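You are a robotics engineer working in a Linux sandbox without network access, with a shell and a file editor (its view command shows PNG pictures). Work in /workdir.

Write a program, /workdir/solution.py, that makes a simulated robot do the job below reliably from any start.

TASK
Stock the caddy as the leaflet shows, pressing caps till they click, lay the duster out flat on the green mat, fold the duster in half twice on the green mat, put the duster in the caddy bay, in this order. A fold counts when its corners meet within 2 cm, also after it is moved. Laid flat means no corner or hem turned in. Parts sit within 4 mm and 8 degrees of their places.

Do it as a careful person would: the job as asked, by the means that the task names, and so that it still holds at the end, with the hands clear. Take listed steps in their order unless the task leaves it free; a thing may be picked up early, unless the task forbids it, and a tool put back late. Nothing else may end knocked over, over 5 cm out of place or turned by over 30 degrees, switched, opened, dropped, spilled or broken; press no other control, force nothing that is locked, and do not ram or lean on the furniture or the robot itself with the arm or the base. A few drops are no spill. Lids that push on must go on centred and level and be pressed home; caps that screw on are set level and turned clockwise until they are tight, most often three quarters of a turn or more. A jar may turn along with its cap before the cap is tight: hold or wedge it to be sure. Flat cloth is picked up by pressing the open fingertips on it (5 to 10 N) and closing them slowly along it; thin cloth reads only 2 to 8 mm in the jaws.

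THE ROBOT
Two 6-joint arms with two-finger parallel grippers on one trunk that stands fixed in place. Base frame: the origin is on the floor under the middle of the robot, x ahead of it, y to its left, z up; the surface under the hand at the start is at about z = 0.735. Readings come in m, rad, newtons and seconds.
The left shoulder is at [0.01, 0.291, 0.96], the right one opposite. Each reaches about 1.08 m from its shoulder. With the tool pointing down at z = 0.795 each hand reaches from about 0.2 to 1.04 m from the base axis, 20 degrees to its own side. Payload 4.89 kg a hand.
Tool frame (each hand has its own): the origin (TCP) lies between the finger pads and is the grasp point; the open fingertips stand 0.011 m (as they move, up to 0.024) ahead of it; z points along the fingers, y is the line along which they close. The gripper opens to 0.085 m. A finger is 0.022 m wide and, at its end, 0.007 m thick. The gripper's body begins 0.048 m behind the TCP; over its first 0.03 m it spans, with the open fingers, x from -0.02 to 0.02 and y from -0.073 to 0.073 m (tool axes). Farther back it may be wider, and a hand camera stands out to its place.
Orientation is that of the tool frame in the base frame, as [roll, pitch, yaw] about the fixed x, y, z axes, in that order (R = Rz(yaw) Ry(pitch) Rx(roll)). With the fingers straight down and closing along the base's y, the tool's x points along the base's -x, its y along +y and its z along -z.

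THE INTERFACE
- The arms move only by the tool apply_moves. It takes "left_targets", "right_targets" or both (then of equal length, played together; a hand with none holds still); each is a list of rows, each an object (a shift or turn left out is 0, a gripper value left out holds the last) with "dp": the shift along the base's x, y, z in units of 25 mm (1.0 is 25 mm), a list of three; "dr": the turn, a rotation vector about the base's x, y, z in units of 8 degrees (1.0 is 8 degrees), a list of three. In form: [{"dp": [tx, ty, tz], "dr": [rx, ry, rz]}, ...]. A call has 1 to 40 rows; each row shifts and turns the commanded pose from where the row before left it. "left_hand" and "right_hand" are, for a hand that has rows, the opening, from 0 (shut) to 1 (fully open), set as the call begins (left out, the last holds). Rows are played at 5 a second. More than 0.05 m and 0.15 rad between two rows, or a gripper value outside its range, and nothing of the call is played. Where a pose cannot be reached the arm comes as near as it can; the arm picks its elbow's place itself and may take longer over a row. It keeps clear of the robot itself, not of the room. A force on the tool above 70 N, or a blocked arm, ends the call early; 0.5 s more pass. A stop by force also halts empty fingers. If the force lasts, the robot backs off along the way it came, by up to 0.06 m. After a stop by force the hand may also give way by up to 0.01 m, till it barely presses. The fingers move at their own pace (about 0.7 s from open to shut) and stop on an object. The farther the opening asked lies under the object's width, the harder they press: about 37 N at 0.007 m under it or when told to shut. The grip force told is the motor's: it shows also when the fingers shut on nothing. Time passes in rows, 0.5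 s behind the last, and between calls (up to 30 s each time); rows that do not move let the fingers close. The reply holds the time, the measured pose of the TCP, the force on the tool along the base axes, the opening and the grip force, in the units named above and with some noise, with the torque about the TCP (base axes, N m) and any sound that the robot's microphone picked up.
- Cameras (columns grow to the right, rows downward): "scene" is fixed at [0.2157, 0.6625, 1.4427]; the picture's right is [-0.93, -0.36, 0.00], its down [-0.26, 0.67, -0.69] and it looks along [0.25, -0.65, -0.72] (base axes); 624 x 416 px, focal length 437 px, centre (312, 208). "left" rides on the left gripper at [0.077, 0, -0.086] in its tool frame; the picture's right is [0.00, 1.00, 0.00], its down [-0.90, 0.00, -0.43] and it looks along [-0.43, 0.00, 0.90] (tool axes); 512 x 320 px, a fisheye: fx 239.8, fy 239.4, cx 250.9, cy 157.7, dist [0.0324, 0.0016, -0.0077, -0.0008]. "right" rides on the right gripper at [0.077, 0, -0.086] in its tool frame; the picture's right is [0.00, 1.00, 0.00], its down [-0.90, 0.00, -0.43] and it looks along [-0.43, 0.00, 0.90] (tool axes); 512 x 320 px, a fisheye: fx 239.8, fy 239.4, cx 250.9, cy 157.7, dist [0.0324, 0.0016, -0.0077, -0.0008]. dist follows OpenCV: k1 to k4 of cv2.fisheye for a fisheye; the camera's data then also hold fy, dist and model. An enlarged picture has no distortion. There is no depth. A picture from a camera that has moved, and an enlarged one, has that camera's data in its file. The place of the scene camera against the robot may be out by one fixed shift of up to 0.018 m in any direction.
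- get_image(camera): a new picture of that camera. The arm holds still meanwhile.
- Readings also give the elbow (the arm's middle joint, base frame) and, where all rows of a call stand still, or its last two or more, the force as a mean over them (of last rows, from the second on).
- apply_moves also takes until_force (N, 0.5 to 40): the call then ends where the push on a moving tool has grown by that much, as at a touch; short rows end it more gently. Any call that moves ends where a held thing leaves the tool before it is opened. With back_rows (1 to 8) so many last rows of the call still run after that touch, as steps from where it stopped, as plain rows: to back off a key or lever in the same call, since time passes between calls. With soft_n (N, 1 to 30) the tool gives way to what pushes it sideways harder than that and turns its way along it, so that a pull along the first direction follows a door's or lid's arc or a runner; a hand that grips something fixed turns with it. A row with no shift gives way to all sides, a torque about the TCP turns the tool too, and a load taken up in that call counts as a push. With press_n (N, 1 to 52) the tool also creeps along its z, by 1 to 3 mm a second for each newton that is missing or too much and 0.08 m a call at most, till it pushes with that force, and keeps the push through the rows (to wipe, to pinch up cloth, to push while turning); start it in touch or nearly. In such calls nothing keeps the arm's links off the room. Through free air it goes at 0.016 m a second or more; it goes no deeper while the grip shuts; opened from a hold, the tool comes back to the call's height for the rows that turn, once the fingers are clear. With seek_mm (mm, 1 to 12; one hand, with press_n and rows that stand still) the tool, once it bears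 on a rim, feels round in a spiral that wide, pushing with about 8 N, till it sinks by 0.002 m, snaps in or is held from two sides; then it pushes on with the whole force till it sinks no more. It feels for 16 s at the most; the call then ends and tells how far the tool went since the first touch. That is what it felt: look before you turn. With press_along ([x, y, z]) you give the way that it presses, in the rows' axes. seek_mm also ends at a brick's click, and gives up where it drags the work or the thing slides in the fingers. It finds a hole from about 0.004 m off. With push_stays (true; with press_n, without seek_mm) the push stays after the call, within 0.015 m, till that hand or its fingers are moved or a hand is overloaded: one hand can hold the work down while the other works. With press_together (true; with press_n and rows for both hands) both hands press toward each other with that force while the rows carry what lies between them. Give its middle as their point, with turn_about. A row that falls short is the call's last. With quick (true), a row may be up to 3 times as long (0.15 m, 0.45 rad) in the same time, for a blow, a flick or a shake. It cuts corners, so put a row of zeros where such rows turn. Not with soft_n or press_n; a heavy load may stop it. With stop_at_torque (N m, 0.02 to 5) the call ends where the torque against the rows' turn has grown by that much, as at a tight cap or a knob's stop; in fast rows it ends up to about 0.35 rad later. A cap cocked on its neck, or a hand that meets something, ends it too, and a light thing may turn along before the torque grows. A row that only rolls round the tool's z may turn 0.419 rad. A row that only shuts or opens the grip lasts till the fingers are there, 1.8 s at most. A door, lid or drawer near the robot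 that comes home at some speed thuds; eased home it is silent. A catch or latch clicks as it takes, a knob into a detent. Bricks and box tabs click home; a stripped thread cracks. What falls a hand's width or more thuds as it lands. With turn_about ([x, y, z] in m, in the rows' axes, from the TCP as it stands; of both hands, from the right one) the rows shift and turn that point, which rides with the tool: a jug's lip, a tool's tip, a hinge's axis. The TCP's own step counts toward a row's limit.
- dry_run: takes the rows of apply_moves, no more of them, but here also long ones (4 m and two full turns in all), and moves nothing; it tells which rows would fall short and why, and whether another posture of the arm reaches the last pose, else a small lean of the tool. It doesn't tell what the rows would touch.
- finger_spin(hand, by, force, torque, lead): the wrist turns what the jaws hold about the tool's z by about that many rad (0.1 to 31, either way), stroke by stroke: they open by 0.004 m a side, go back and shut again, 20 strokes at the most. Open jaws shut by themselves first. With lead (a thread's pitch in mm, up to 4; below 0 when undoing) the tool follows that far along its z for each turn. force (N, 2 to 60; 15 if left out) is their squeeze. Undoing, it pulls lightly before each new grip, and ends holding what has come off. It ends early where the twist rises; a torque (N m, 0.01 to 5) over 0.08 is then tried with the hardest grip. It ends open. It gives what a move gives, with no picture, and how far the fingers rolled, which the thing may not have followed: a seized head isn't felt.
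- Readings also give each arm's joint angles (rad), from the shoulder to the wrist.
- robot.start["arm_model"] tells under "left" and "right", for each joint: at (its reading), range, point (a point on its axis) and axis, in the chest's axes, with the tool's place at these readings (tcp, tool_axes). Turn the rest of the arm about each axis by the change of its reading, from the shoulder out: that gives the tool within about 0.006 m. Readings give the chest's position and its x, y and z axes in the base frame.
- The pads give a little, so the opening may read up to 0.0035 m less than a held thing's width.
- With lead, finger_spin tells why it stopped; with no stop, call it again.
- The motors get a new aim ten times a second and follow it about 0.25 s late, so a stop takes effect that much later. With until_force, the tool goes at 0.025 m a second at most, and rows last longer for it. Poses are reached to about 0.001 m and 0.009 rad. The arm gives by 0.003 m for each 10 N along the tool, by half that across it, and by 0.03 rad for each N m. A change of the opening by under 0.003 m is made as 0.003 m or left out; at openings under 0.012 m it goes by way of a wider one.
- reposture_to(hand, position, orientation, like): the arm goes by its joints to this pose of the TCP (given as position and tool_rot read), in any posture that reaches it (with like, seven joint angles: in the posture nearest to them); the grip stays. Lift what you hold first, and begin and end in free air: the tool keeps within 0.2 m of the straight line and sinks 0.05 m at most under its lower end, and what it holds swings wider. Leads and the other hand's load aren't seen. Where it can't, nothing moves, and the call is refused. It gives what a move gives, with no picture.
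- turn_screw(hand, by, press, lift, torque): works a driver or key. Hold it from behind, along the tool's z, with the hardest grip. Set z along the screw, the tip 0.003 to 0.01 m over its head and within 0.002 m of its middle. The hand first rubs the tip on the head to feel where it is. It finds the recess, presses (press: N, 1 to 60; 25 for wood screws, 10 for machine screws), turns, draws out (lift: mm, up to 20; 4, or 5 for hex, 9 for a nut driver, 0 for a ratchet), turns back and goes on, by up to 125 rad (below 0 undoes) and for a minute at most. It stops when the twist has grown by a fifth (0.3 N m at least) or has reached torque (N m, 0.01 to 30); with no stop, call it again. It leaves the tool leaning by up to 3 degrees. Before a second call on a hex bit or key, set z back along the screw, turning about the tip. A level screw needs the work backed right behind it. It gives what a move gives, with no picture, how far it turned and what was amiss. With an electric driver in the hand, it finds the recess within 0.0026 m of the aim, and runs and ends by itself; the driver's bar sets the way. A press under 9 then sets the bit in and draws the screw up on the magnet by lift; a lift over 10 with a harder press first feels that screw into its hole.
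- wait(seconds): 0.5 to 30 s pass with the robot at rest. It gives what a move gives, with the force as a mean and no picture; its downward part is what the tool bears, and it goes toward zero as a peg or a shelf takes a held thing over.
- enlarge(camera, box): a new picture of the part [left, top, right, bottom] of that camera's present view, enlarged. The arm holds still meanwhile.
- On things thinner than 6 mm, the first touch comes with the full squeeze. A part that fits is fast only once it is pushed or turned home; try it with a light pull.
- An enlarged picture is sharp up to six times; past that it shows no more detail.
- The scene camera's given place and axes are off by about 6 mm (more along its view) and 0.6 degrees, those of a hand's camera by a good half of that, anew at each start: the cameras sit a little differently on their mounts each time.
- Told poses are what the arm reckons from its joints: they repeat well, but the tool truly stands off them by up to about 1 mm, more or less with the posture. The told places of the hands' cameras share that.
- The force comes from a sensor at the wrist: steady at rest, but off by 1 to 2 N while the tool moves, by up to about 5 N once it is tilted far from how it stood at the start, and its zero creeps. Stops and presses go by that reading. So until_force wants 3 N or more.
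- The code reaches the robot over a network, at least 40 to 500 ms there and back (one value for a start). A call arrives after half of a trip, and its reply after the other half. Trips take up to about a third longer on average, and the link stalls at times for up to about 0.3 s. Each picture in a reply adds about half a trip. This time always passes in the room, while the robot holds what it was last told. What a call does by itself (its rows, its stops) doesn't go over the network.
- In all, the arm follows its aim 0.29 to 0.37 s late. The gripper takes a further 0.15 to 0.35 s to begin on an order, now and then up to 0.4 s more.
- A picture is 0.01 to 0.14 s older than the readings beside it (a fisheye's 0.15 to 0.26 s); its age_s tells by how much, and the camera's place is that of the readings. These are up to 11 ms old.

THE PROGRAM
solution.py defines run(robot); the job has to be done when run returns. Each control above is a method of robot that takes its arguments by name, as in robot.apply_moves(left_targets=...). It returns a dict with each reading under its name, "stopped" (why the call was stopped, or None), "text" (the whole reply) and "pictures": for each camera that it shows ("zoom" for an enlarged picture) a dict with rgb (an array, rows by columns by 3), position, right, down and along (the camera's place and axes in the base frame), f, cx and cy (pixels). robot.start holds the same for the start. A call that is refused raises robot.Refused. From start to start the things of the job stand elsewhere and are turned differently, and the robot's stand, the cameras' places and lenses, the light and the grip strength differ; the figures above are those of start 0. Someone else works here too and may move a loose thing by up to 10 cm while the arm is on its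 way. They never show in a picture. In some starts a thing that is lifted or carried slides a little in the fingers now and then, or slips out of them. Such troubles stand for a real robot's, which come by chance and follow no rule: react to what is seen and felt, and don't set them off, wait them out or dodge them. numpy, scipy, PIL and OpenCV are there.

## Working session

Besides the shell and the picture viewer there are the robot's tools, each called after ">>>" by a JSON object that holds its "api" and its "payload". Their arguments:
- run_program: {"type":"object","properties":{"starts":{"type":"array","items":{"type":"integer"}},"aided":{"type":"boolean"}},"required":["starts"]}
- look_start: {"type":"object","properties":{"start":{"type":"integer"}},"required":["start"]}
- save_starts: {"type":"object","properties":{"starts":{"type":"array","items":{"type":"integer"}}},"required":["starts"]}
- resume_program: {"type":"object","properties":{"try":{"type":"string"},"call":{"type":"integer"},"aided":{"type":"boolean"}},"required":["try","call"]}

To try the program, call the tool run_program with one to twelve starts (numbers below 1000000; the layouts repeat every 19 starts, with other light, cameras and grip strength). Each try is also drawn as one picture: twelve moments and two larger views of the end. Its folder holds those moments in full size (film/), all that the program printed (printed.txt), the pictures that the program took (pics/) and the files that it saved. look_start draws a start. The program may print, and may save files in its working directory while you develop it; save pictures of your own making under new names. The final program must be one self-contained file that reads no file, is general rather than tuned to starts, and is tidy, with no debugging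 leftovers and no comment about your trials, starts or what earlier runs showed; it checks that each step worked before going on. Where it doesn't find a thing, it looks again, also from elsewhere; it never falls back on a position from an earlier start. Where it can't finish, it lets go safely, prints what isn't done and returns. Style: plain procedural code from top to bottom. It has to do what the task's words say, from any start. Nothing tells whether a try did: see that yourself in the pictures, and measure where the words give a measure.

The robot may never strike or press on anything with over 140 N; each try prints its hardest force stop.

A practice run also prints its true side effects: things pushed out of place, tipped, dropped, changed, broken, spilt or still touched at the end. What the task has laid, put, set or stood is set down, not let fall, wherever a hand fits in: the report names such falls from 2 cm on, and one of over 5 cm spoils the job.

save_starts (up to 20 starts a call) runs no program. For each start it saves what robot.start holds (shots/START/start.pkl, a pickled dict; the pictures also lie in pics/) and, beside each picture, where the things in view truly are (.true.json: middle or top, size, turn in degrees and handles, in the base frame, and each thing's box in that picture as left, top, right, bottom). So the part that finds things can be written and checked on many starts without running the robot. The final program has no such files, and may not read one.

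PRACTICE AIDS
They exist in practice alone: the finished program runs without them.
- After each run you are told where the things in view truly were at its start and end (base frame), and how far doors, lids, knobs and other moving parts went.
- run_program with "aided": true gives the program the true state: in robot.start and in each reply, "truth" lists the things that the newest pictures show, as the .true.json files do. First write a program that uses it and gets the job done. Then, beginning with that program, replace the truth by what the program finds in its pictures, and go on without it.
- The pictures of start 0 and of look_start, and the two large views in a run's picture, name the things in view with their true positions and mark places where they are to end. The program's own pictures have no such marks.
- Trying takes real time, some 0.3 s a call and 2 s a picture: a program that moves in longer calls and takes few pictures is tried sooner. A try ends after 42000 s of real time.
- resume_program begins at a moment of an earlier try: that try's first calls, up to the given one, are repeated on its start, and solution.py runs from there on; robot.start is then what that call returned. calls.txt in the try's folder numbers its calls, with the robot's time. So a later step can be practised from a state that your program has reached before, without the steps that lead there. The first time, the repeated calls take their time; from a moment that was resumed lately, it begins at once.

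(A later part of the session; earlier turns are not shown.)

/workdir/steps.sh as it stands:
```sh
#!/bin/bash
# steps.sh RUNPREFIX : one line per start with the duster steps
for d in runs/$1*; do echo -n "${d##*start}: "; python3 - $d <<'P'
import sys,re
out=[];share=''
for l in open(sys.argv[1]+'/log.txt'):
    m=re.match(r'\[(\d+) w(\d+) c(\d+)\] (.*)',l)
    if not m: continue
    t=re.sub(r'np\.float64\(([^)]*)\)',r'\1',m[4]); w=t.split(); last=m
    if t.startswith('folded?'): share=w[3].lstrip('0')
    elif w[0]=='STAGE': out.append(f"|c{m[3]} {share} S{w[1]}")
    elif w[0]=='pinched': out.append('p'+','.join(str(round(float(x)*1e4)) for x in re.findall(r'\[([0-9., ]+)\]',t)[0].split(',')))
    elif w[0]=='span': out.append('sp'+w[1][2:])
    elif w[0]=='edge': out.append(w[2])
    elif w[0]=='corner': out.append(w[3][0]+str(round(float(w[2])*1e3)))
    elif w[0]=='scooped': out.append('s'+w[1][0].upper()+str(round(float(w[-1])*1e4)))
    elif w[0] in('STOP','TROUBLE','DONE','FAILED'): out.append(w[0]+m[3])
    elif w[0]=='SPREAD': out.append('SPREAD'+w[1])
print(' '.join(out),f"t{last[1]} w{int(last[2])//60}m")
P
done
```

>>> {"api": "run_program", "payload": {"starts": [0,32,25,22,35,33,23,37], "aided": true}}

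```text
start 0: the program ran to its end; ended at 1424 s after 888 calls; force stops 0; side effects: none; picture: runs/056_start0/film.png
truly, at the start (base frame, m): cleaning caddy middle [0.417, -0.156, 0.748], turned -88.0 degrees; cleaner bottle middle [0.706, -0.31, 0.779], turned -120.0 degrees; swab tube middle [0.391, -0.35, 0.77], turned -94.0 degrees; dusting brush middle [0.513, -0.306, 0.775], turned -5.0 degrees; air blower middle [0.398, -0.481, 0.787], turned 50.0 degrees; bottle cap middle [0.591, -0.359, 0.747], turned 0.0 degrees; tube cap middle [0.521, -0.357, 0.745], turned -156.0 degrees; brush cap middle [0.323, -0.324, 0.749], turned 140.0 degrees; duster middle [0.694, -0.178, 0.755], its own corners [[0.612, -0.231, 0.739], [0.607, -0.146, 0.741], [0.744, -0.201, 0.755], [0.746, -0.27, 0.736]], 21% lying open; green mat top [0.458, 0.171, 0.737], turned -86.0 degrees; caddy bay top [0.393, -0.156, 0.741], turned -88.0 degrees; radio housing middle [0.563, -0.574, 0.795], turned -86.0 degrees; short antenna middle [0.628, -0.499, 0.784], turned 94.0 degrees; channel knob middle [0.46, -0.531, 0.745], turned 94.0 degrees; antenna holder middle [0.628, -0.499, 0.747], turned -86.0 degrees; volume knob middle [0.435, -0.612, 0.743], turned 94.0 degrees
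truly, at the end (base frame, m): cleaning caddy middle [0.411, -0.273, 0.748], turned -146.0 degrees; cleaner bottle middle [0.529, -0.316, 0.785], turned -138.0 degrees; swab tube middle [0.489, -0.342, 0.776], turned -179.0 degrees; dusting brush middle [0.452, -0.367, 0.781], turned 99.0 degrees; air blower middle [0.41, -0.393, 0.793], turned 116.0 degrees; bottle cap middle [0.529, -0.316, 0.826], turned -5.0 degrees; tube cap middle [0.489, -0.342, 0.807], turned 156.0 degrees; brush cap middle [0.452, -0.367, 0.807], turned -63.0 degrees; duster middle [0.485, 0.126, 0.741], its own corners [[0.626, 0.192, 0.772], [0.614, 0.191, 0.752], [0.333, 0.183, 0.738], [0.339, 0.183, 0.741]], 50% lying open; green mat top [0.458, 0.171, 0.737], turned -86.0 degrees; caddy bay top [0.397, -0.252, 0.741], turned -146.0 degrees; radio housing middle [0.563, -0.574, 0.795], turned -86.0 degrees; short antenna middle [0.628, -0.499, 0.784], turned 94.0 degrees; channel knob middle [0.46, -0.531, 0.745], turned 94.0 degrees; antenna holder middle [0.628, -0.499, 0.747], turned -86.0 degrees; volume knob middle [0.435, -0.612, 0.743], turned 94.0 degrees
truly, parts that move: spares carton right top flap turns from 90 (shut) to 0 (open) degrees: -0 at the start, -0 to -0 on the way, -0 at the end; spares carton back top flap turns from 90 (shut) to 0 (open) degrees: 0 at the start, 0 to 0 on the way, 0 at the end; spares carton right wall turns from 90 (shut) to 0 (open) degrees: 2 at the start, 2 to 2 on the way, 2 at the end; spares carton back wall turns from 90 (shut) to 0 (open) degrees: 178 at the start, 178 to 178 on the way, 178 at the end

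start 32: the program ran to its end; ended at 1249 s after 733 calls; force stops 0; side effects: none; picture: runs/056_start32/film.png
truly, at the start (base frame, m): cleaning caddy middle [0.543, 0.019, 0.749], turned -172.0 degrees; cleaner bottle middle [0.684, -0.173, 0.779], turned -92.0 degrees; swab tube middle [0.467, -0.287, 0.77], turned -89.0 degrees; dusting brush middle [0.835, -0.236, 0.775], turned 44.0 degrees; air blower middle [0.563, -0.196, 0.787], turned 171.0 degrees; bottle cap middle [0.6, -0.303, 0.747], turned -79.0 degrees; tube cap middle [0.436, -0.193, 0.745], turned -112.0 degrees; brush cap middle [0.824, -0.129, 0.749], turned 153.0 degrees; duster middle [0.834, -0.021, 0.755], its own corners [[0.775, -0.066, 0.736], [0.749, 0.004, 0.756], [0.92, 0.01, 0.736], [0.901, -0.074, 0.743]], 23% lying open; green mat top [0.612, 0.288, 0.737], turned -84.0 degrees; caddy bay top [0.54, 0.043, 0.742], turned -172.0 degrees; channel knob middle [0.636, -0.413, 0.745], turned 96.0 degrees; radio housing middle [0.74, -0.453, 0.795], turned -84.0 degrees; short antenna middle [0.803, -0.377, 0.784], turned 96.0 degrees; volume knob middle [0.614, -0.496, 0.743], turned 96.0 degrees; antenna holder middle [0.803, -0.377, 0.747], turned -84.0 degrees
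truly, at the end (base frame, m): cleaning caddy middle [0.579, -0.159, 0.748], turned -145.0 degrees; cleaner bottle middle [0.698, -0.197, 0.785], turned -43.0 degrees; swab tube middle [0.659, -0.225, 0.776], turned -65.0 degrees; dusting brush middle [0.624, -0.251, 0.781], turned 75.0 degrees; air blower middle [0.583, -0.279, 0.793], turned -163.0 degrees; bottle cap middle [0.698, -0.197, 0.826], turned -42.0 degrees; tube cap middle [0.659, -0.225, 0.807], turned 167.0 degrees; brush cap middle [0.624, -0.251, 0.807], turned 59.0 degrees; duster middle [0.582, 0.278, 0.738], its own corners [[0.741, 0.14, 0.741], [0.711, 0.425, 0.752], [0.423, 0.416, 0.738], [0.446, 0.127, 0.744]], 100% lying open; green mat top [0.612, 0.288, 0.737], turned -84.0 degrees; caddy bay top [0.565, -0.139, 0.741], turned -145.0 degrees; volume knob middle [0.614, -0.496, 0.743], turned 96.0 degrees; channel knob middle [0.636, -0.413, 0.745], turned 96.0 degrees; radio housing middle [0.74, -0.453, 0.795], turned -84.0 degrees
truly, parts that move: spares carton right bottom flap turns from 90 (shut) to 0 (open) degrees: -0 at the start, -0 to -0 on the way, -0 at the end; spares carton right wall turns from 90 (shut) to 0 (open) degrees: 2 at the start, 2 to 2 on the way, 2 at the end; spares carton back bottom flap turns from 90 (shut) to 0 (open) degrees: 0 at the start, 0 to 0 on the way, 0 at the end; spares carton back wall turns from 90 (shut) to 0 (open) degrees: 178 at the start, 178 to 178 on the way, 178 at the end; spares carton right top flap turns from 90 (shut) to 0 (open) degrees: -0 at the start, -0 to -0 on the way, -0 at the end; spares carton back top flap turns from 90 (shut) to 0 (open) degrees: 0 at the start, 0 to 0 on the way, 0 at the end

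start 25: the program ran to its end; ended at 1288 s after 802 calls; force stops 0; side effects: none; picture: runs/056_start25/film.png
truly, at the start (base frame, m): cleaning caddy middle [0.45, 0.02, 0.749], turned 1.0 degrees; cleaner bottle middle [0.683, -0.187, 0.779], turned 134.0 degrees; swab tube middle [0.416, -0.159, 0.77], turned -113.0 degrees; dusting brush middle [0.42, -0.247, 0.775], turned 179.0 degrees; air blower middle [0.491, -0.188, 0.787], turned -41.0 degrees; bottle cap middle [0.605, -0.207, 0.747], turned 1.0 degrees; tube cap middle [0.619, -0.076, 0.745], turned 112.0 degrees; brush cap middle [0.729, -0.095, 0.749], turned 32.0 degrees; duster middle [0.709, 0.032, 0.755], its own corners [[0.651, -0.014, 0.736], [0.624, 0.056, 0.756], [0.795, 0.064, 0.736], [0.777, -0.02, 0.743]], 23% lying open; green mat top [0.484, 0.338, 0.737], turned -84.0 degrees; caddy bay top [0.45, -0.005, 0.742], turned 1.0 degrees; leaflet middle [0.825, 0.335, 0.868], turned -84.0 degrees; short antenna middle [0.683, -0.324, 0.784], turned 96.0 degrees; channel knob middle [0.516, -0.363, 0.745], turned 96.0 degrees; radio housing middle [0.621, -0.401, 0.795], turned -84.0 degrees; antenna holder middle [0.683, -0.324, 0.747], turned -84.0 degrees
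truly, at the end (base frame, m): cleaning caddy middle [0.459, -0.108, 0.748], turned 116.0 degrees; cleaner bottle middle [0.402, -0.218, 0.785], turned -161.0 degrees; swab tube middle [0.38, -0.176, 0.776], turned -119.0 degrees; dusting brush middle [0.36, -0.137, 0.781], turned -74.0 degrees; air blower middle [0.339, -0.092, 0.793], turned 63.0 degrees; bottle cap middle [0.402, -0.218, 0.826], turned 101.0 degrees; tube cap middle [0.38, -0.176, 0.807], turned -175.0 degrees; brush cap middle [0.36, -0.137, 0.807], turned 82.0 degrees; duster middle [0.59, 0.34, 0.743], its own corners [[0.528, 0.325, 0.754], [0.654, 0.21, 0.75], [0.454, 0.319, 0.738], [0.614, 0.498, 0.747]], 49% lying open; green mat top [0.484, 0.338, 0.737], turned -84.0 degrees; caddy bay top [0.481, -0.097, 0.741], turned 116.0 degrees; radio housing middle [0.621, -0.401, 0.795], turned -84.0 degrees; volume knob middle [0.495, -0.445, 0.743], turned 96.0 degrees; channel knob middle [0.516, -0.363, 0.745], turned 96.0 degrees; short antenna middle [0.683, -0.324, 0.784], turned 96.0 degrees; antenna holder middle [0.683, -0.324, 0.747], turned -84.0 degrees
truly, parts that move: spares carton right top flap turns from 90 (shut) to 0 (open) degrees: -0 at the start, -0 to -0 on the way, -0 at the end; spares carton right wall turns from 90 (shut) to 0 (open) degrees: 2 at the start, 2 to 2 on the way, 2 at the end; spares carton back top flap turns from 90 (shut) to 0 (open) degrees: 0 at the start, 0 to 0 on the way, 0 at the end

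start 22: the program ran to its end; ended at 1231 s after 811 calls; force stops 0; side effects: none; picture: runs/056_start22/film.png
truly, at the start (base frame, m): cleaning caddy middle [0.483, -0.076, 0.749], turned -8.0 degrees; cleaner bottle middle [0.679, -0.266, 0.779], turned 90.0 degrees; swab tube middle [0.621, -0.363, 0.77], turned -79.0 degrees; dusting brush middle [0.394, -0.436, 0.775], turned -48.0 degrees; air blower middle [0.46, -0.406, 0.787], turned -134.0 degrees; bottle cap middle [0.475, -0.286, 0.747], turned 101.0 degrees; tube cap middle [0.686, -0.358, 0.745], turned 106.0 degrees; brush cap middle [0.829, -0.255, 0.749], turned -89.0 degrees; duster middle [0.73, -0.116, 0.755], its own corners [[0.672, -0.162, 0.736], [0.645, -0.092, 0.756], [0.816, -0.084, 0.736], [0.798, -0.168, 0.743]], 23% lying open; green mat top [0.505, 0.19, 0.737], turned -84.0 degrees; caddy bay top [0.48, -0.1, 0.742], turned -8.0 degrees; channel knob middle [0.536, -0.51, 0.745], turned 96.0 degrees; radio housing middle [0.641, -0.549, 0.795], turned -84.0 degrees; short antenna middle [0.703, -0.472, 0.784], turned 96.0 degrees; leaflet middle [0.844, 0.206, 0.868], turned -83.0 degrees; antenna holder middle [0.703, -0.472, 0.747], turned -84.0 degrees
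truly, at the end (base frame, m): cleaning caddy middle [0.481, -0.15, 0.748], turned 68.0 degrees; cleaner bottle middle [0.36, -0.179, 0.785], turned -168.0 degrees; swab tube middle [0.378, -0.135, 0.776], turned -5.0 degrees; dusting brush middle [0.394, -0.095, 0.781], turned 35.0 degrees; air blower middle [0.413, -0.049, 0.793], turned -49.0 degrees; bottle cap middle [0.36, -0.179, 0.826], turned 53.0 degrees; tube cap middle [0.378, -0.135, 0.807], turned -157.0 degrees; brush cap middle [0.394, -0.095, 0.807], turned -125.0 degrees; duster middle [0.474, -0.161, 0.746], its own corners [[0.566, -0.121, 0.744], [0.556, -0.117, 0.751], [0.561, -0.112, 0.742], [0.554, -0.109, 0.743]], 26% lying open; green mat top [0.505, 0.19, 0.737], turned -84.0 degrees; caddy bay top [0.503, -0.159, 0.741], turned 68.0 degrees; red tape gun middle [0.441, 0.499, 0.764], turned 16.0 degrees; channel knob middle [0.536, -0.51, 0.745], turned 96.0 degrees; radio housing middle [0.641, -0.549, 0.795], turned -84.0 degrees; spares carton right wall middle [0.403, 0.712, 0.74], turned to 2.0 degrees (shut 90.0, open 0.0); spares carton right top flap middle [0.493, 0.722, 0.74], turned to -0.0 degrees (shut 90.0, open 0.0)
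truly, parts that move: spares carton right wall turns from 90 (shut) to 0 (open) degrees: 2 at the start, 2 to 2 on the way, 2 at the end; spares carton right top flap turns from 90 (shut) to 0 (open) degrees: -0 at the start, -0 to -0 on the way, -0 at the end; spares carton back wall turns from 90 (shut) to 0 (open) degrees: 178 at the start, 178 to 178 on the way, 178 at the end; spares carton back top flap turns from 90 (shut) to 0 (open) degrees: 0 at the start, 0 to 0 on the way, 0 at the end; spares carton right bottom flap turns from 90 (shut) to 0 (open) degrees: -0 at the start, -0 to -0 on the way, -0 at the end

start 35: the program ran to its end; ended at 1498 s after 991 calls; force stops 0; side effects: none; picture: runs/056_start35/film.png
truly, at the start (base frame, m): cleaning caddy middle [0.445, -0.045, 0.749], turned -131.0 degrees; cleaner bottle middle [0.32, -0.412, 0.779], turned -7.0 degrees; swab tube middle [0.314, -0.276, 0.77], turned 110.0 degrees; dusting brush middle [0.401, -0.341, 0.775], turned -1.0 degrees; air blower middle [0.781, -0.395, 0.787], turned 36.0 degrees; bottle cap middle [0.494, -0.422, 0.747], turned -166.0 degrees; tube cap middle [0.39, -0.429, 0.745], turned 147.0 degrees; brush cap middle [0.514, -0.288, 0.749], turned -146.0 degrees; duster middle [0.692, -0.175, 0.754], its own corners [[0.586, -0.208, 0.748], [0.606, -0.134, 0.751], [0.77, -0.174, 0.736], [0.746, -0.242, 0.738]], 23% lying open; green mat top [0.533, 0.199, 0.737], turned -95.0 degrees; caddy bay top [0.427, -0.029, 0.742], turned -131.0 degrees; short antenna middle [0.596, -0.49, 0.784], turned 85.0 degrees; radio housing middle [0.52, -0.553, 0.795], turned -95.0 degrees; antenna holder middle [0.596, -0.49, 0.747], turned -95.0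 degrees; channel knob middle [0.425, -0.495, 0.745], turned 85.0 degrees; leaflet middle [0.86, 0.146, 0.868], turned -96.0 degrees
truly, at the end (base frame, m): cleaning caddy middle [0.416, -0.235, 0.748], turned -155.0 degrees; cleaner bottle middle [0.525, -0.296, 0.785], turned 46.0 degrees; swab tube middle [0.482, -0.315, 0.776], turned 121.0 degrees; dusting brush middle [0.442, -0.334, 0.781], turned 34.0 degrees; air blower middle [0.396, -0.354, 0.793], turned 69.0 degrees; bottle cap middle [0.525, -0.296, 0.826], turned 61.0 degrees; tube cap middle [0.482, -0.315, 0.807], turned -141.0 degrees; brush cap middle [0.442, -0.334, 0.807], turned 154.0 degrees; duster middle [0.593, 0.16, 0.743], its own corners [[0.697, 0.32, 0.744], [0.455, 0.224, 0.738], [0.557, 0.106, 0.738], [0.568, 0.109, 0.739]], 55% lying open; green mat top [0.533, 0.199, 0.737], turned -95.0 degrees; caddy bay top [0.405, -0.213, 0.741], turned -155.0 degrees; radio housing middle [0.52, -0.553, 0.795], turned -95.0 degrees; short antenna middle [0.596, -0.49, 0.784], turned 85.0 degrees; channel knob middle [0.425, -0.495, 0.745], turned 85.0 degrees; antenna holder middle [0.596, -0.49, 0.747], turned -95.0 degrees; volume knob middle [0.388, -0.571, 0.743], turned 85.0 degrees
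truly, parts that move: spares carton right bottom flap turns from 90 (shut) to 0 (open) degrees: -0 at the start, -0 to -0 on the way, -0 at the end; spares carton right wall turns from 90 (shut) to 0 (open) degrees: 2 at the start, 2 to 2 on the way, 2 at the end; spares carton back bottom flap turns from 90 (shut) to 0 (open) degrees: 0 at the start, 0 to 0 on the way, 0 at the end; spares carton back wall turns from 90 (shut) to 0 (open) degrees: 178 at the start, 178 to 178 on the way, 178 at the end; spares carton right top flap turns from 90 (shut) to 0 (open) degrees: -0 at the start, -0 to -0 on the way, -0 at the end; spares carton back top flap turns from 90 (shut) to 0 (open) degrees: 0 at the start, 0 to 0 on the way, 0 at the end

start 33: the program ran to its end; ended at 321 s after 208 calls; force stops 0; side effects: kit swabs cap is still touched; picture: runs/056_start33/film.png
truly, at the start (base frame, m): cleaning caddy middle [0.534, 0.063, 0.749], turned 19.0 degrees; cleaner bottle middle [0.713, -0.251, 0.779], turned -138.0 degrees; swab tube middle [0.533, -0.123, 0.77], turned -13.0 degrees; dusting brush middle [0.603, -0.288, 0.775], turned 60.0 degrees; air blower middle [0.459, -0.228, 0.787], turned -78.0 degrees; bottle cap middle [0.647, -0.16, 0.747], turned -66.0 degrees; tube cap middle [0.443, -0.14, 0.745], turned -32.0 degrees; brush cap middle [0.673, -0.327, 0.749], turned -81.0 degrees; duster middle [0.798, -0.026, 0.752], its own corners [[0.732, -0.074, 0.736], [0.708, 0.011, 0.744], [0.853, -0.033, 0.736], [0.829, -0.119, 0.736]], 24% lying open; green mat top [0.603, 0.316, 0.737], turned -88.0 degrees; caddy bay top [0.542, 0.04, 0.742], turned 19.0 degrees; radio housing middle [0.679, -0.433, 0.795], turned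 -88.0 degrees; short antenna middle [0.747, -0.361, 0.784], turned 92.0 degrees; channel knob middle [0.578, -0.385, 0.745], turned 92.0 degrees; antenna holder middle [0.747, -0.361, 0.747], turned -88.0 degrees; volume knob middle [0.55, -0.466, 0.743], turned 92.0 degrees
truly, at the end (base frame, m): cleaning caddy middle [0.534, 0.063, 0.749], turned 19.0 degrees; cleaner bottle middle [0.432, 0.134, 0.787], turned -31.0 degrees; swab tube middle [0.477, 0.149, 0.778], turned -92.0 degrees; dusting brush middle [0.603, -0.288, 0.775], turned 60.0 degrees; air blower middle [0.459, -0.228, 0.787], turned -78.0 degrees; bottle cap middle [0.432, 0.134, 0.828], turned -58.0 degrees; tube cap middle [0.56, 0.069, 1.123], turned -43.0 degrees; brush cap middle [0.673, -0.327, 0.749], turned -81.0 degrees; duster middle [0.798, -0.026, 0.752], its own corners [[0.732, -0.074, 0.736], [0.708, 0.011, 0.744], [0.853, -0.033, 0.736], [0.829, -0.119, 0.736]], 24% lying open; green mat top [0.603, 0.316, 0.737], turned -88.0 degrees; caddy bay top [0.542, 0.04, 0.742], turned 19.0 degrees; red tape gun middle [0.564, 0.629, 0.764], turned 12.0 degrees; spares carton right bottom flap middle [0.454, 0.842, 0.74], turned to -0.0 degrees (shut 90.0, open 0.0)
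truly, parts that move: spares carton right bottom flap turns from 90 (shut) to 0 (open) degrees: -0 at the start, -0 to -0 on the way, -0 at the end

start 23: the program ran to its end; ended at 273 s after 227 calls; force stops 0; side effects: none; picture: runs/056_start23/film.png
truly, at the start (base frame, m): cleaning caddy middle [0.434, -0.035, 0.749], turned 15.0 degrees; cleaner bottle middle [0.686, -0.258, 0.779], turned 174.0 degrees; swab tube middle [0.332, -0.275, 0.77], turned -112.0 degrees; dusting brush middle [0.371, -0.35, 0.775], turned -29.0 degrees; air blower middle [0.32, -0.519, 0.787], turned 99.0 degrees; bottle cap middle [0.538, -0.222, 0.747], turned 150.0 degrees; tube cap middle [0.356, -0.423, 0.745], turned 83.0 degrees; brush cap middle [0.609, -0.357, 0.749], turned -76.0 degrees; duster middle [0.669, -0.2, 0.757], its own corners [[0.614, -0.227, 0.736], [0.59, -0.154, 0.736], [0.736, -0.223, 0.748], [0.76, -0.273, 0.748]], 20% lying open; green mat top [0.465, 0.179, 0.737], turned -89.0 degrees; caddy bay top [0.44, -0.059, 0.742], turned 15.0 degrees; short antenna middle [0.6, -0.499, 0.784], turned 91.0 degrees; leaflet middle [0.794, 0.158, 0.868], turned -89.0 degrees; radio housing middle [0.531, -0.57, 0.795], turned -89.0 degrees; antenna holder middle [0.6, -0.499, 0.747], turned -89.0 degrees; channel knob middle [0.43, -0.522, 0.745], turned 91.0 degrees
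truly, at the end (base frame, m): cleaning caddy middle [0.434, -0.035, 0.749], turned 15.0 degrees; cleaner bottle middle [0.412, 0.205, 0.784], turned 61.0 degrees; swab tube middle [0.332, -0.275, 0.77], turned -112.0 degrees; dusting brush middle [0.371, -0.35, 0.775], turned -29.0 degrees; air blower middle [0.32, -0.519, 0.787], turned 99.0 degrees; bottle cap middle [0.538, -0.222, 0.747], turned 150.0 degrees; tube cap middle [0.356, -0.423, 0.745], turned 83.0 degrees; brush cap middle [0.609, -0.357, 0.749], turned -76.0 degrees; duster middle [0.465, 0.209, 0.752], its own corners [[0.483, 0.097, 0.75], [0.516, 0.216, 0.743], [0.494, 0.21, 0.763], [0.364, 0.176, 0.755]], 24% lying open; green mat top [0.465, 0.179, 0.737], turned -89.0 degrees; caddy bay top [0.44, -0.059, 0.742], turned 15.0 degrees; red tape gun middle [0.429, 0.493, 0.764], turned 11.0 degrees; spares carton right top flap middle [0.501, 0.71, 0.74], turned to -0.0 degrees (shut 90.0, open 0.0); spares carton right wall middle [0.411, 0.708, 0.74], turned to 2.0 degrees (shut 90.0, open 0.0); spares carton back wall middle [0.411, 0.743, 0.747], turned to 178.0 degrees (shut 90.0, open 0.0); spares carton back top flap middle [0.505, 0.745, 0.747], turned to 0.0 degrees (shut 90.0, open 0.0)
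truly, parts that move: spares carton right top flap turns from 90 (shut) to 0 (open) degrees: -0 at the start, -0 to -0 on the way, -0 at the end; spares carton right wall turns from 90 (shut) to 0 (open) degrees: 2 at the start, 2 to 2 on the way, 2 at the end; spares carton back wall turns from 90 (shut) to 0 (open) degrees: 178 at the start, 178 to 178 on the way, 178 at the end; spares carton back top flap turns from 90 (shut) to 0 (open) degrees: 0 at the start, 0 to 0 on the way, 0 at the end

start 37: the program ran to its end; ended at 1156 s after 744 calls; force stops 0; side effects: none; picture: runs/056_start37/film.png
truly, at the start (base frame, m): cleaning caddy middle [0.57, -0.133, 0.748], turned -93.0 degrees; cleaner bottle middle [0.715, -0.275, 0.779], turned 90.0 degrees; swab tube middle [0.502, -0.428, 0.77], turned -87.0 degrees; dusting brush middle [0.557, -0.375, 0.775], turned 169.0 degrees; air blower middle [0.439, -0.301, 0.787], turned 75.0 degrees; bottle cap middle [0.619, -0.276, 0.747], turned -73.0 degrees; tube cap middle [0.701, -0.411, 0.745], turned -121.0 degrees; brush cap middle [0.628, -0.396, 0.749], turned 127.0 degrees; duster middle [0.822, -0.19, 0.757], its own corners [[0.784, -0.228, 0.736], [0.737, -0.176, 0.743], [0.84, -0.208, 0.796], [0.877, -0.29, 0.736]], 20% lying open; green mat top [0.653, 0.189, 0.737], turned -93.0 degrees; caddy bay top [0.545, -0.132, 0.741], turned -93.0 degrees; short antenna middle [0.745, -0.496, 0.784], turned 87.0 degrees; radio housing middle [0.672, -0.563, 0.795], turned -93.0 degrees; channel knob middle [0.575, -0.508, 0.745], turned 87.0 degrees; antenna holder middle [0.745, -0.496, 0.747], turned -93.0 degrees; volume knob middle [0.541, -0.587, 0.743], turned 87.0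 degrees
truly, at the end (base frame, m): cleaning caddy middle [0.557, -0.247, 0.748], turned -153.0 degrees; cleaner bottle middle [0.668, -0.303, 0.785], turned 25.0 degrees; swab tube middle [0.627, -0.325, 0.776], turned -53.0 degrees; dusting brush middle [0.587, -0.346, 0.781], turned -155.0 degrees; air blower middle [0.543, -0.367, 0.793], turned 80.0 degrees; bottle cap middle [0.668, -0.303, 0.826], turned -134.0 degrees; tube cap middle [0.627, -0.325, 0.807], turned -38.0 degrees; brush cap middle [0.587, -0.346, 0.807], turned -127.0 degrees; duster middle [0.621, 0.133, 0.743], its own corners [[0.479, 0.163, 0.738], [0.481, 0.153, 0.739], [0.763, 0.208, 0.742], [0.764, 0.206, 0.738]], 45% lying open; green mat top [0.653, 0.189, 0.737], turned -93.0 degrees; caddy bay top [0.546, -0.225, 0.741], turned -153.0 degrees; leaflet middle [0.989, 0.133, 0.868], turned -93.0 degrees; channel knob middle [0.575, -0.508, 0.745], turned 87.0 degrees; radio housing middle [0.672, -0.563, 0.795], turned -93.0 degrees; volume knob middle [0.541, -0.587, 0.743], turned 87.0 degrees; short antenna middle [0.745, -0.496, 0.784], turned 87.0 degrees
truly, parts that move: spares carton right bottom flap turns from 90 (shut) to 0 (open) degrees: -0 at the start, -0 to -0 on the way, -0 at the end; spares carton back bottom flap turns from 90 (shut) to 0 (open) degrees: 0 at the start, 0 to 0 on the way, 0 at the end; spares carton right wall turns from 90 (shut) to 0 (open) degrees: 2 at the start, 2 to 2 on the way, 2 at the end; spares carton back wall turns from 90 (shut) to 0 (open) degrees: 178 at the start, 178 to 178 on the way, 178 at the end; spares carton right top flap turns from 90 (shut) to 0 (open) degrees: -0 at the start, -0 to -0 on the way, -0 at the end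; spares carton back top flap turns from 90 (shut) to 0 (open) degrees: 0 at the start, 0 to 0 on the way, 0 at the end
```

```bash
cd /workdir; ./steps.sh 056
```

```text
0: STOP155 |c469 .19 S0 p24 p24 sp354 |c518 .51 S0 flip p0,24 |c539 .53 S0 flip p36,12 |c560 .52 S0 same p36,21 |c581 .51 S0 flip p0,39 |c602 .52 S0 p36 |c640 .5 S0 p33 p0 |c689 .31 S0 p21 p27 sp357 |c738 .45 S0 p27 p21 sp33 |c787 .45 S0 flip p24,24 sp209 |c817 .96 S0 d8 w38 |c837 .97 S0 d10 d6 |c859 .98 S1 p24,24 |c887 .49 S2 FAILED887 SPREAD295 t1424 w69m
22: |c394 .22 S0 p36 |c432 .34 S0 flip p52,24 |c457 .34 S0 p24 p0 |c506 .44 S0 same p0,32 |c531 .43 S0 same p0,32 |c556 .43 S0 flip p32,20 sp267 |c586 .53 S0 flip p24,20 sp234 |c616 .93 S0 flip p24,28 sp266 |c646 .98 S0 d8 w16 |c666 1.0 S0 d6 d6 d9 |c695 1.0 S1 p20,24 |c723 .5 S2 sR20 sL20 |c757 .24 S3 sR52 DONE810 SPREAD17 t1230 w60m
23: FAILED226 SPREAD158 t272 w15m
25: STOP76 |c406 .21 S0 p100 |c444 .36 S0 p0 |c467 .36 S0 p24 p24 sp244 |c516 .42 S0 flip p11,0 |c537 .42 S0 flip p0,0 |c558 .4 S0 flip p0,0 |c579 .39 S0 same p27,0 |c600 .42 S0 p41 p24 sp288 |c649 .39 S0 p0 |c668 .39 S0 p24 |c706 .37 S0 flip p32,0 |c731 .36 S0 p24 p24 sp356 |c780 .48 S0 flip p0,27 |c801 .48 S0 FAILED801 SPREAD291 t1287 w62m
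32: |c371 .22 S0 p36 p29 sp349 |c421 .59 S0 flip STOP433 p0,25 |c442 .58 S0 flip p0,29 |c463 .6 S0 flip p0,25 |c484 .6 S0 flip STOP496 p0,21 |c505 .6 S0 p29 p25 sp347 |c555 .49 S0 flip p21,25 sp218 |c586 .97 S0 d7 w33 |c606 .97 S0 d20 |c620 .97 S0 flip p25,15 sp258 |c651 .99 S0 d11 w14 |c671 .99 S0 same p21,21 sp263 |c702 .99 S0 d12 d5 d12 |c732 .99 S1 FAILED732 SPREAD421 t1248 w54m
33: FAILED207 SPREAD178 t320 w7m
35: STOP137 |c461 .21 S0 p76 |c499 .27 S0 p25 p31 sp324 |c548 .56 S0 flip STOP559 p87,20 sp237 |c578 .95 S0 same p20,25 sp266 |c608 1.0 S1 p25,28 |c636 .5 S2 sR87 sL28 STOP669 |c685 .44 S0 flip p36,17 |c706 .46 S0 p25 p28 sp353 |c770 .45 S0 flip p31,31 sp235 |c800 .51 S0 p28 STOP831 p0 |c849 .33 S0 p31 p0 STOP881 |c920 .3 S0 p25 p25 sp286 |c969 .57 S0 same p87,36 |c990 .55 S0 FAILED990 SPREAD260 t1497 w81m
37: |c361 .18 S0 p24 p24 sp349 |c410 .49 S0 flip p21,28 STOP424 |c435 .32 S0 p0 |c454 .33 S0 p32 |c492 .39 S0 same p24,21 sp194 |c522 .92 S0 flip p18,21 sp279 |c552 .99 S0 d10 |c573 1.0 S0 flip p21,21 sp27 |c603 1.0 S0 d10 |c624 1.0 S0 flip p21,18 sp272 |c654 1.01 S0 d9 |c675 1.01 S1 p24,24 |c703 .5 S2 sR24 sL18 STOP727 |c743 .44 S0 FAILED743 SPREAD288 t1156 w54m
```

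```bash
cd /workdir && ls && wc -l src/*.py && ./steps.sh 056
```

```text
__pycache__
build.py
cal.py
colstat.py
corners.py
crop.py
devlib.py
ed.py
hv.py
lg.sh
log.txt
mont.py
mounts.pkl
mv.py
old
pics
plans.py
prof.py
runs
shots
show.sh
solution.py
src
start0
steps.sh
t_find.py
truth.py
two.sh
v
vw.py
    68 src/dev_head.py
    30 src/m_data.py
    16 src/m_fold.py
     9 src/m_full.py
    39 src/m_move.py
     1 src/m_none.py
    30 src/m_pics.py
    51 src/m_scoop.py
    51 src/m_scoop049.py
    10 src/m_spread.py
     8 src/m_stock.py
    48 src/m_tent.py
    26 src/m_x.py
   323 src/old_air.py
   358 src/p1_base.py
   620 src/p2_parts.py
   436 src/p3_cloth.py
   169 src/p4_fold.py
    43 src/p5_run.py
    22 src/x_head.py
  2358 total
0: STOP155 |c469 .19 S0 p24 p24 sp354 |c518 .51 S0 flip p0,24 |c539 .53 S0 flip p36,12 |c560 .52 S0 same p36,21 |c581 .51 S0 flip p0,39 |c602 .52 S0 p36 |c640 .5 S0 p33 p0 |c689 .31 S0 p21 p27 sp357 |c738 .45 S0 p27 p21 sp33 |c787 .45 S0 flip p24,24 sp209 |c817 .96 S0 d8 w38 |c837 .97 S0 d10 d6 |c859 .98 S1 p24,24 |c887 .49 S2 FAILED887 SPREAD295 t1424 w69m
22: |c394 .22 S0 p36 |c432 .34 S0 flip p52,24 |c457 .34 S0 p24 p0 |c506 .44 S0 same p0,32 |c531 .43 S0 same p0,32 |c556 .43 S0 flip p32,20 sp267 |c586 .53 S0 flip p24,20 sp234 |c616 .93 S0 flip p24,28 sp266 |c646 .98 S0 d8 w16 |c666 1.0 S0 d6 d6 d9 |c695 1.0 S1 p20,24 |c723 .5 S2 sR20 sL20 |c757 .24 S3 sR52 DONE810 SPREAD17 t1230 w60m
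23: FAILED226 SPREAD158 t272 w15m
25: STOP76 |c406 .21 S0 p100 |c444 .36 S0 p0 |c467 .36 S0 p24 p24 sp244 |c516 .42 S0 flip p11,0 |c537 .42 S0 flip p0,0 |c558 .4 S0 flip p0,0 |c579 .39 S0 same p27,0 |c600 .42 S0 p41 p24 sp288 |c649 .39 S0 p0 |c668 .39 S0 p24 |c706 .37 S0 flip p32,0 |c731 .36 S0 p24 p24 sp356 |c780 .48 S0 flip p0,27 |c801 .48 S0 FAILED801 SPREAD291 t1287 w62m
32: |c371 .22 S0 p36 p29 sp349 |c421 .59 S0 flip STOP433 p0,25 |c442 .58 S0 flip p0,29 |c463 .6 S0 flip p0,25 |c484 .6 S0 flip STOP496 p0,21 |c505 .6 S0 p29 p25 sp347 |c555 .49 S0 flip p21,25 sp218 |c586 .97 S0 d7 w33 |c606 .97 S0 d20 |c620 .97 S0 flip p25,15 sp258 |c651 .99 S0 d11 w14 |c671 .99 S0 same p21,21 sp263 |c702 .99 S0 d12 d5 d12 |c732 .99 S1 FAILED732 SPREAD421 t1248 w54m
33: FAILED207 SPREAD178 t320 w7m
35: STOP137 |c461 .21 S0 p76 |c499 .27 S0 p25 p31 sp324 |c548 .56 S0 flip STOP559 p87,20 sp237 |c578 .95 S0 same p20,25 sp266 |c608 1.0 S1 p25,28 |c636 .5 S2 sR87 sL28 STOP669 |c685 .44 S0 flip p36,17 |c706 .46 S0 p25 p28 sp353 |c770 .45 S0 flip p31,31 sp235 |c800 .51 S0 p28 STOP831 p0 |c849 .33 S0 p31 p0 STOP881 |c920 .3 S0 p25 p25 sp286 |c969 .57 S0 same p87,36 |c990 .55 S0 FAILED990 SPREAD260 t1497 w81m
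37: |c361 .18 S0 p24 p24 sp349 |c410 .49 S0 flip p21,28 STOP424 |c435 .32 S0 p0 |c454 .33 S0 p32 |c492 .39 S0 same p24,21 sp194 |c522 .92 S0 flip p18,21 sp279 |c552 .99 S0 d10 |c573 1.0 S0 flip p21,21 sp27 |c603 1.0 S0 d10 |c624 1.0 S0 flip p21,18 sp272 |c654 1.01 S0 d9 |c675 1.01 S1 p24,24 |c703 .5 S2 sR24 sL18 STOP727 |c743 .44 S0 FAILED743 SPREAD288 t1156 w54m
```

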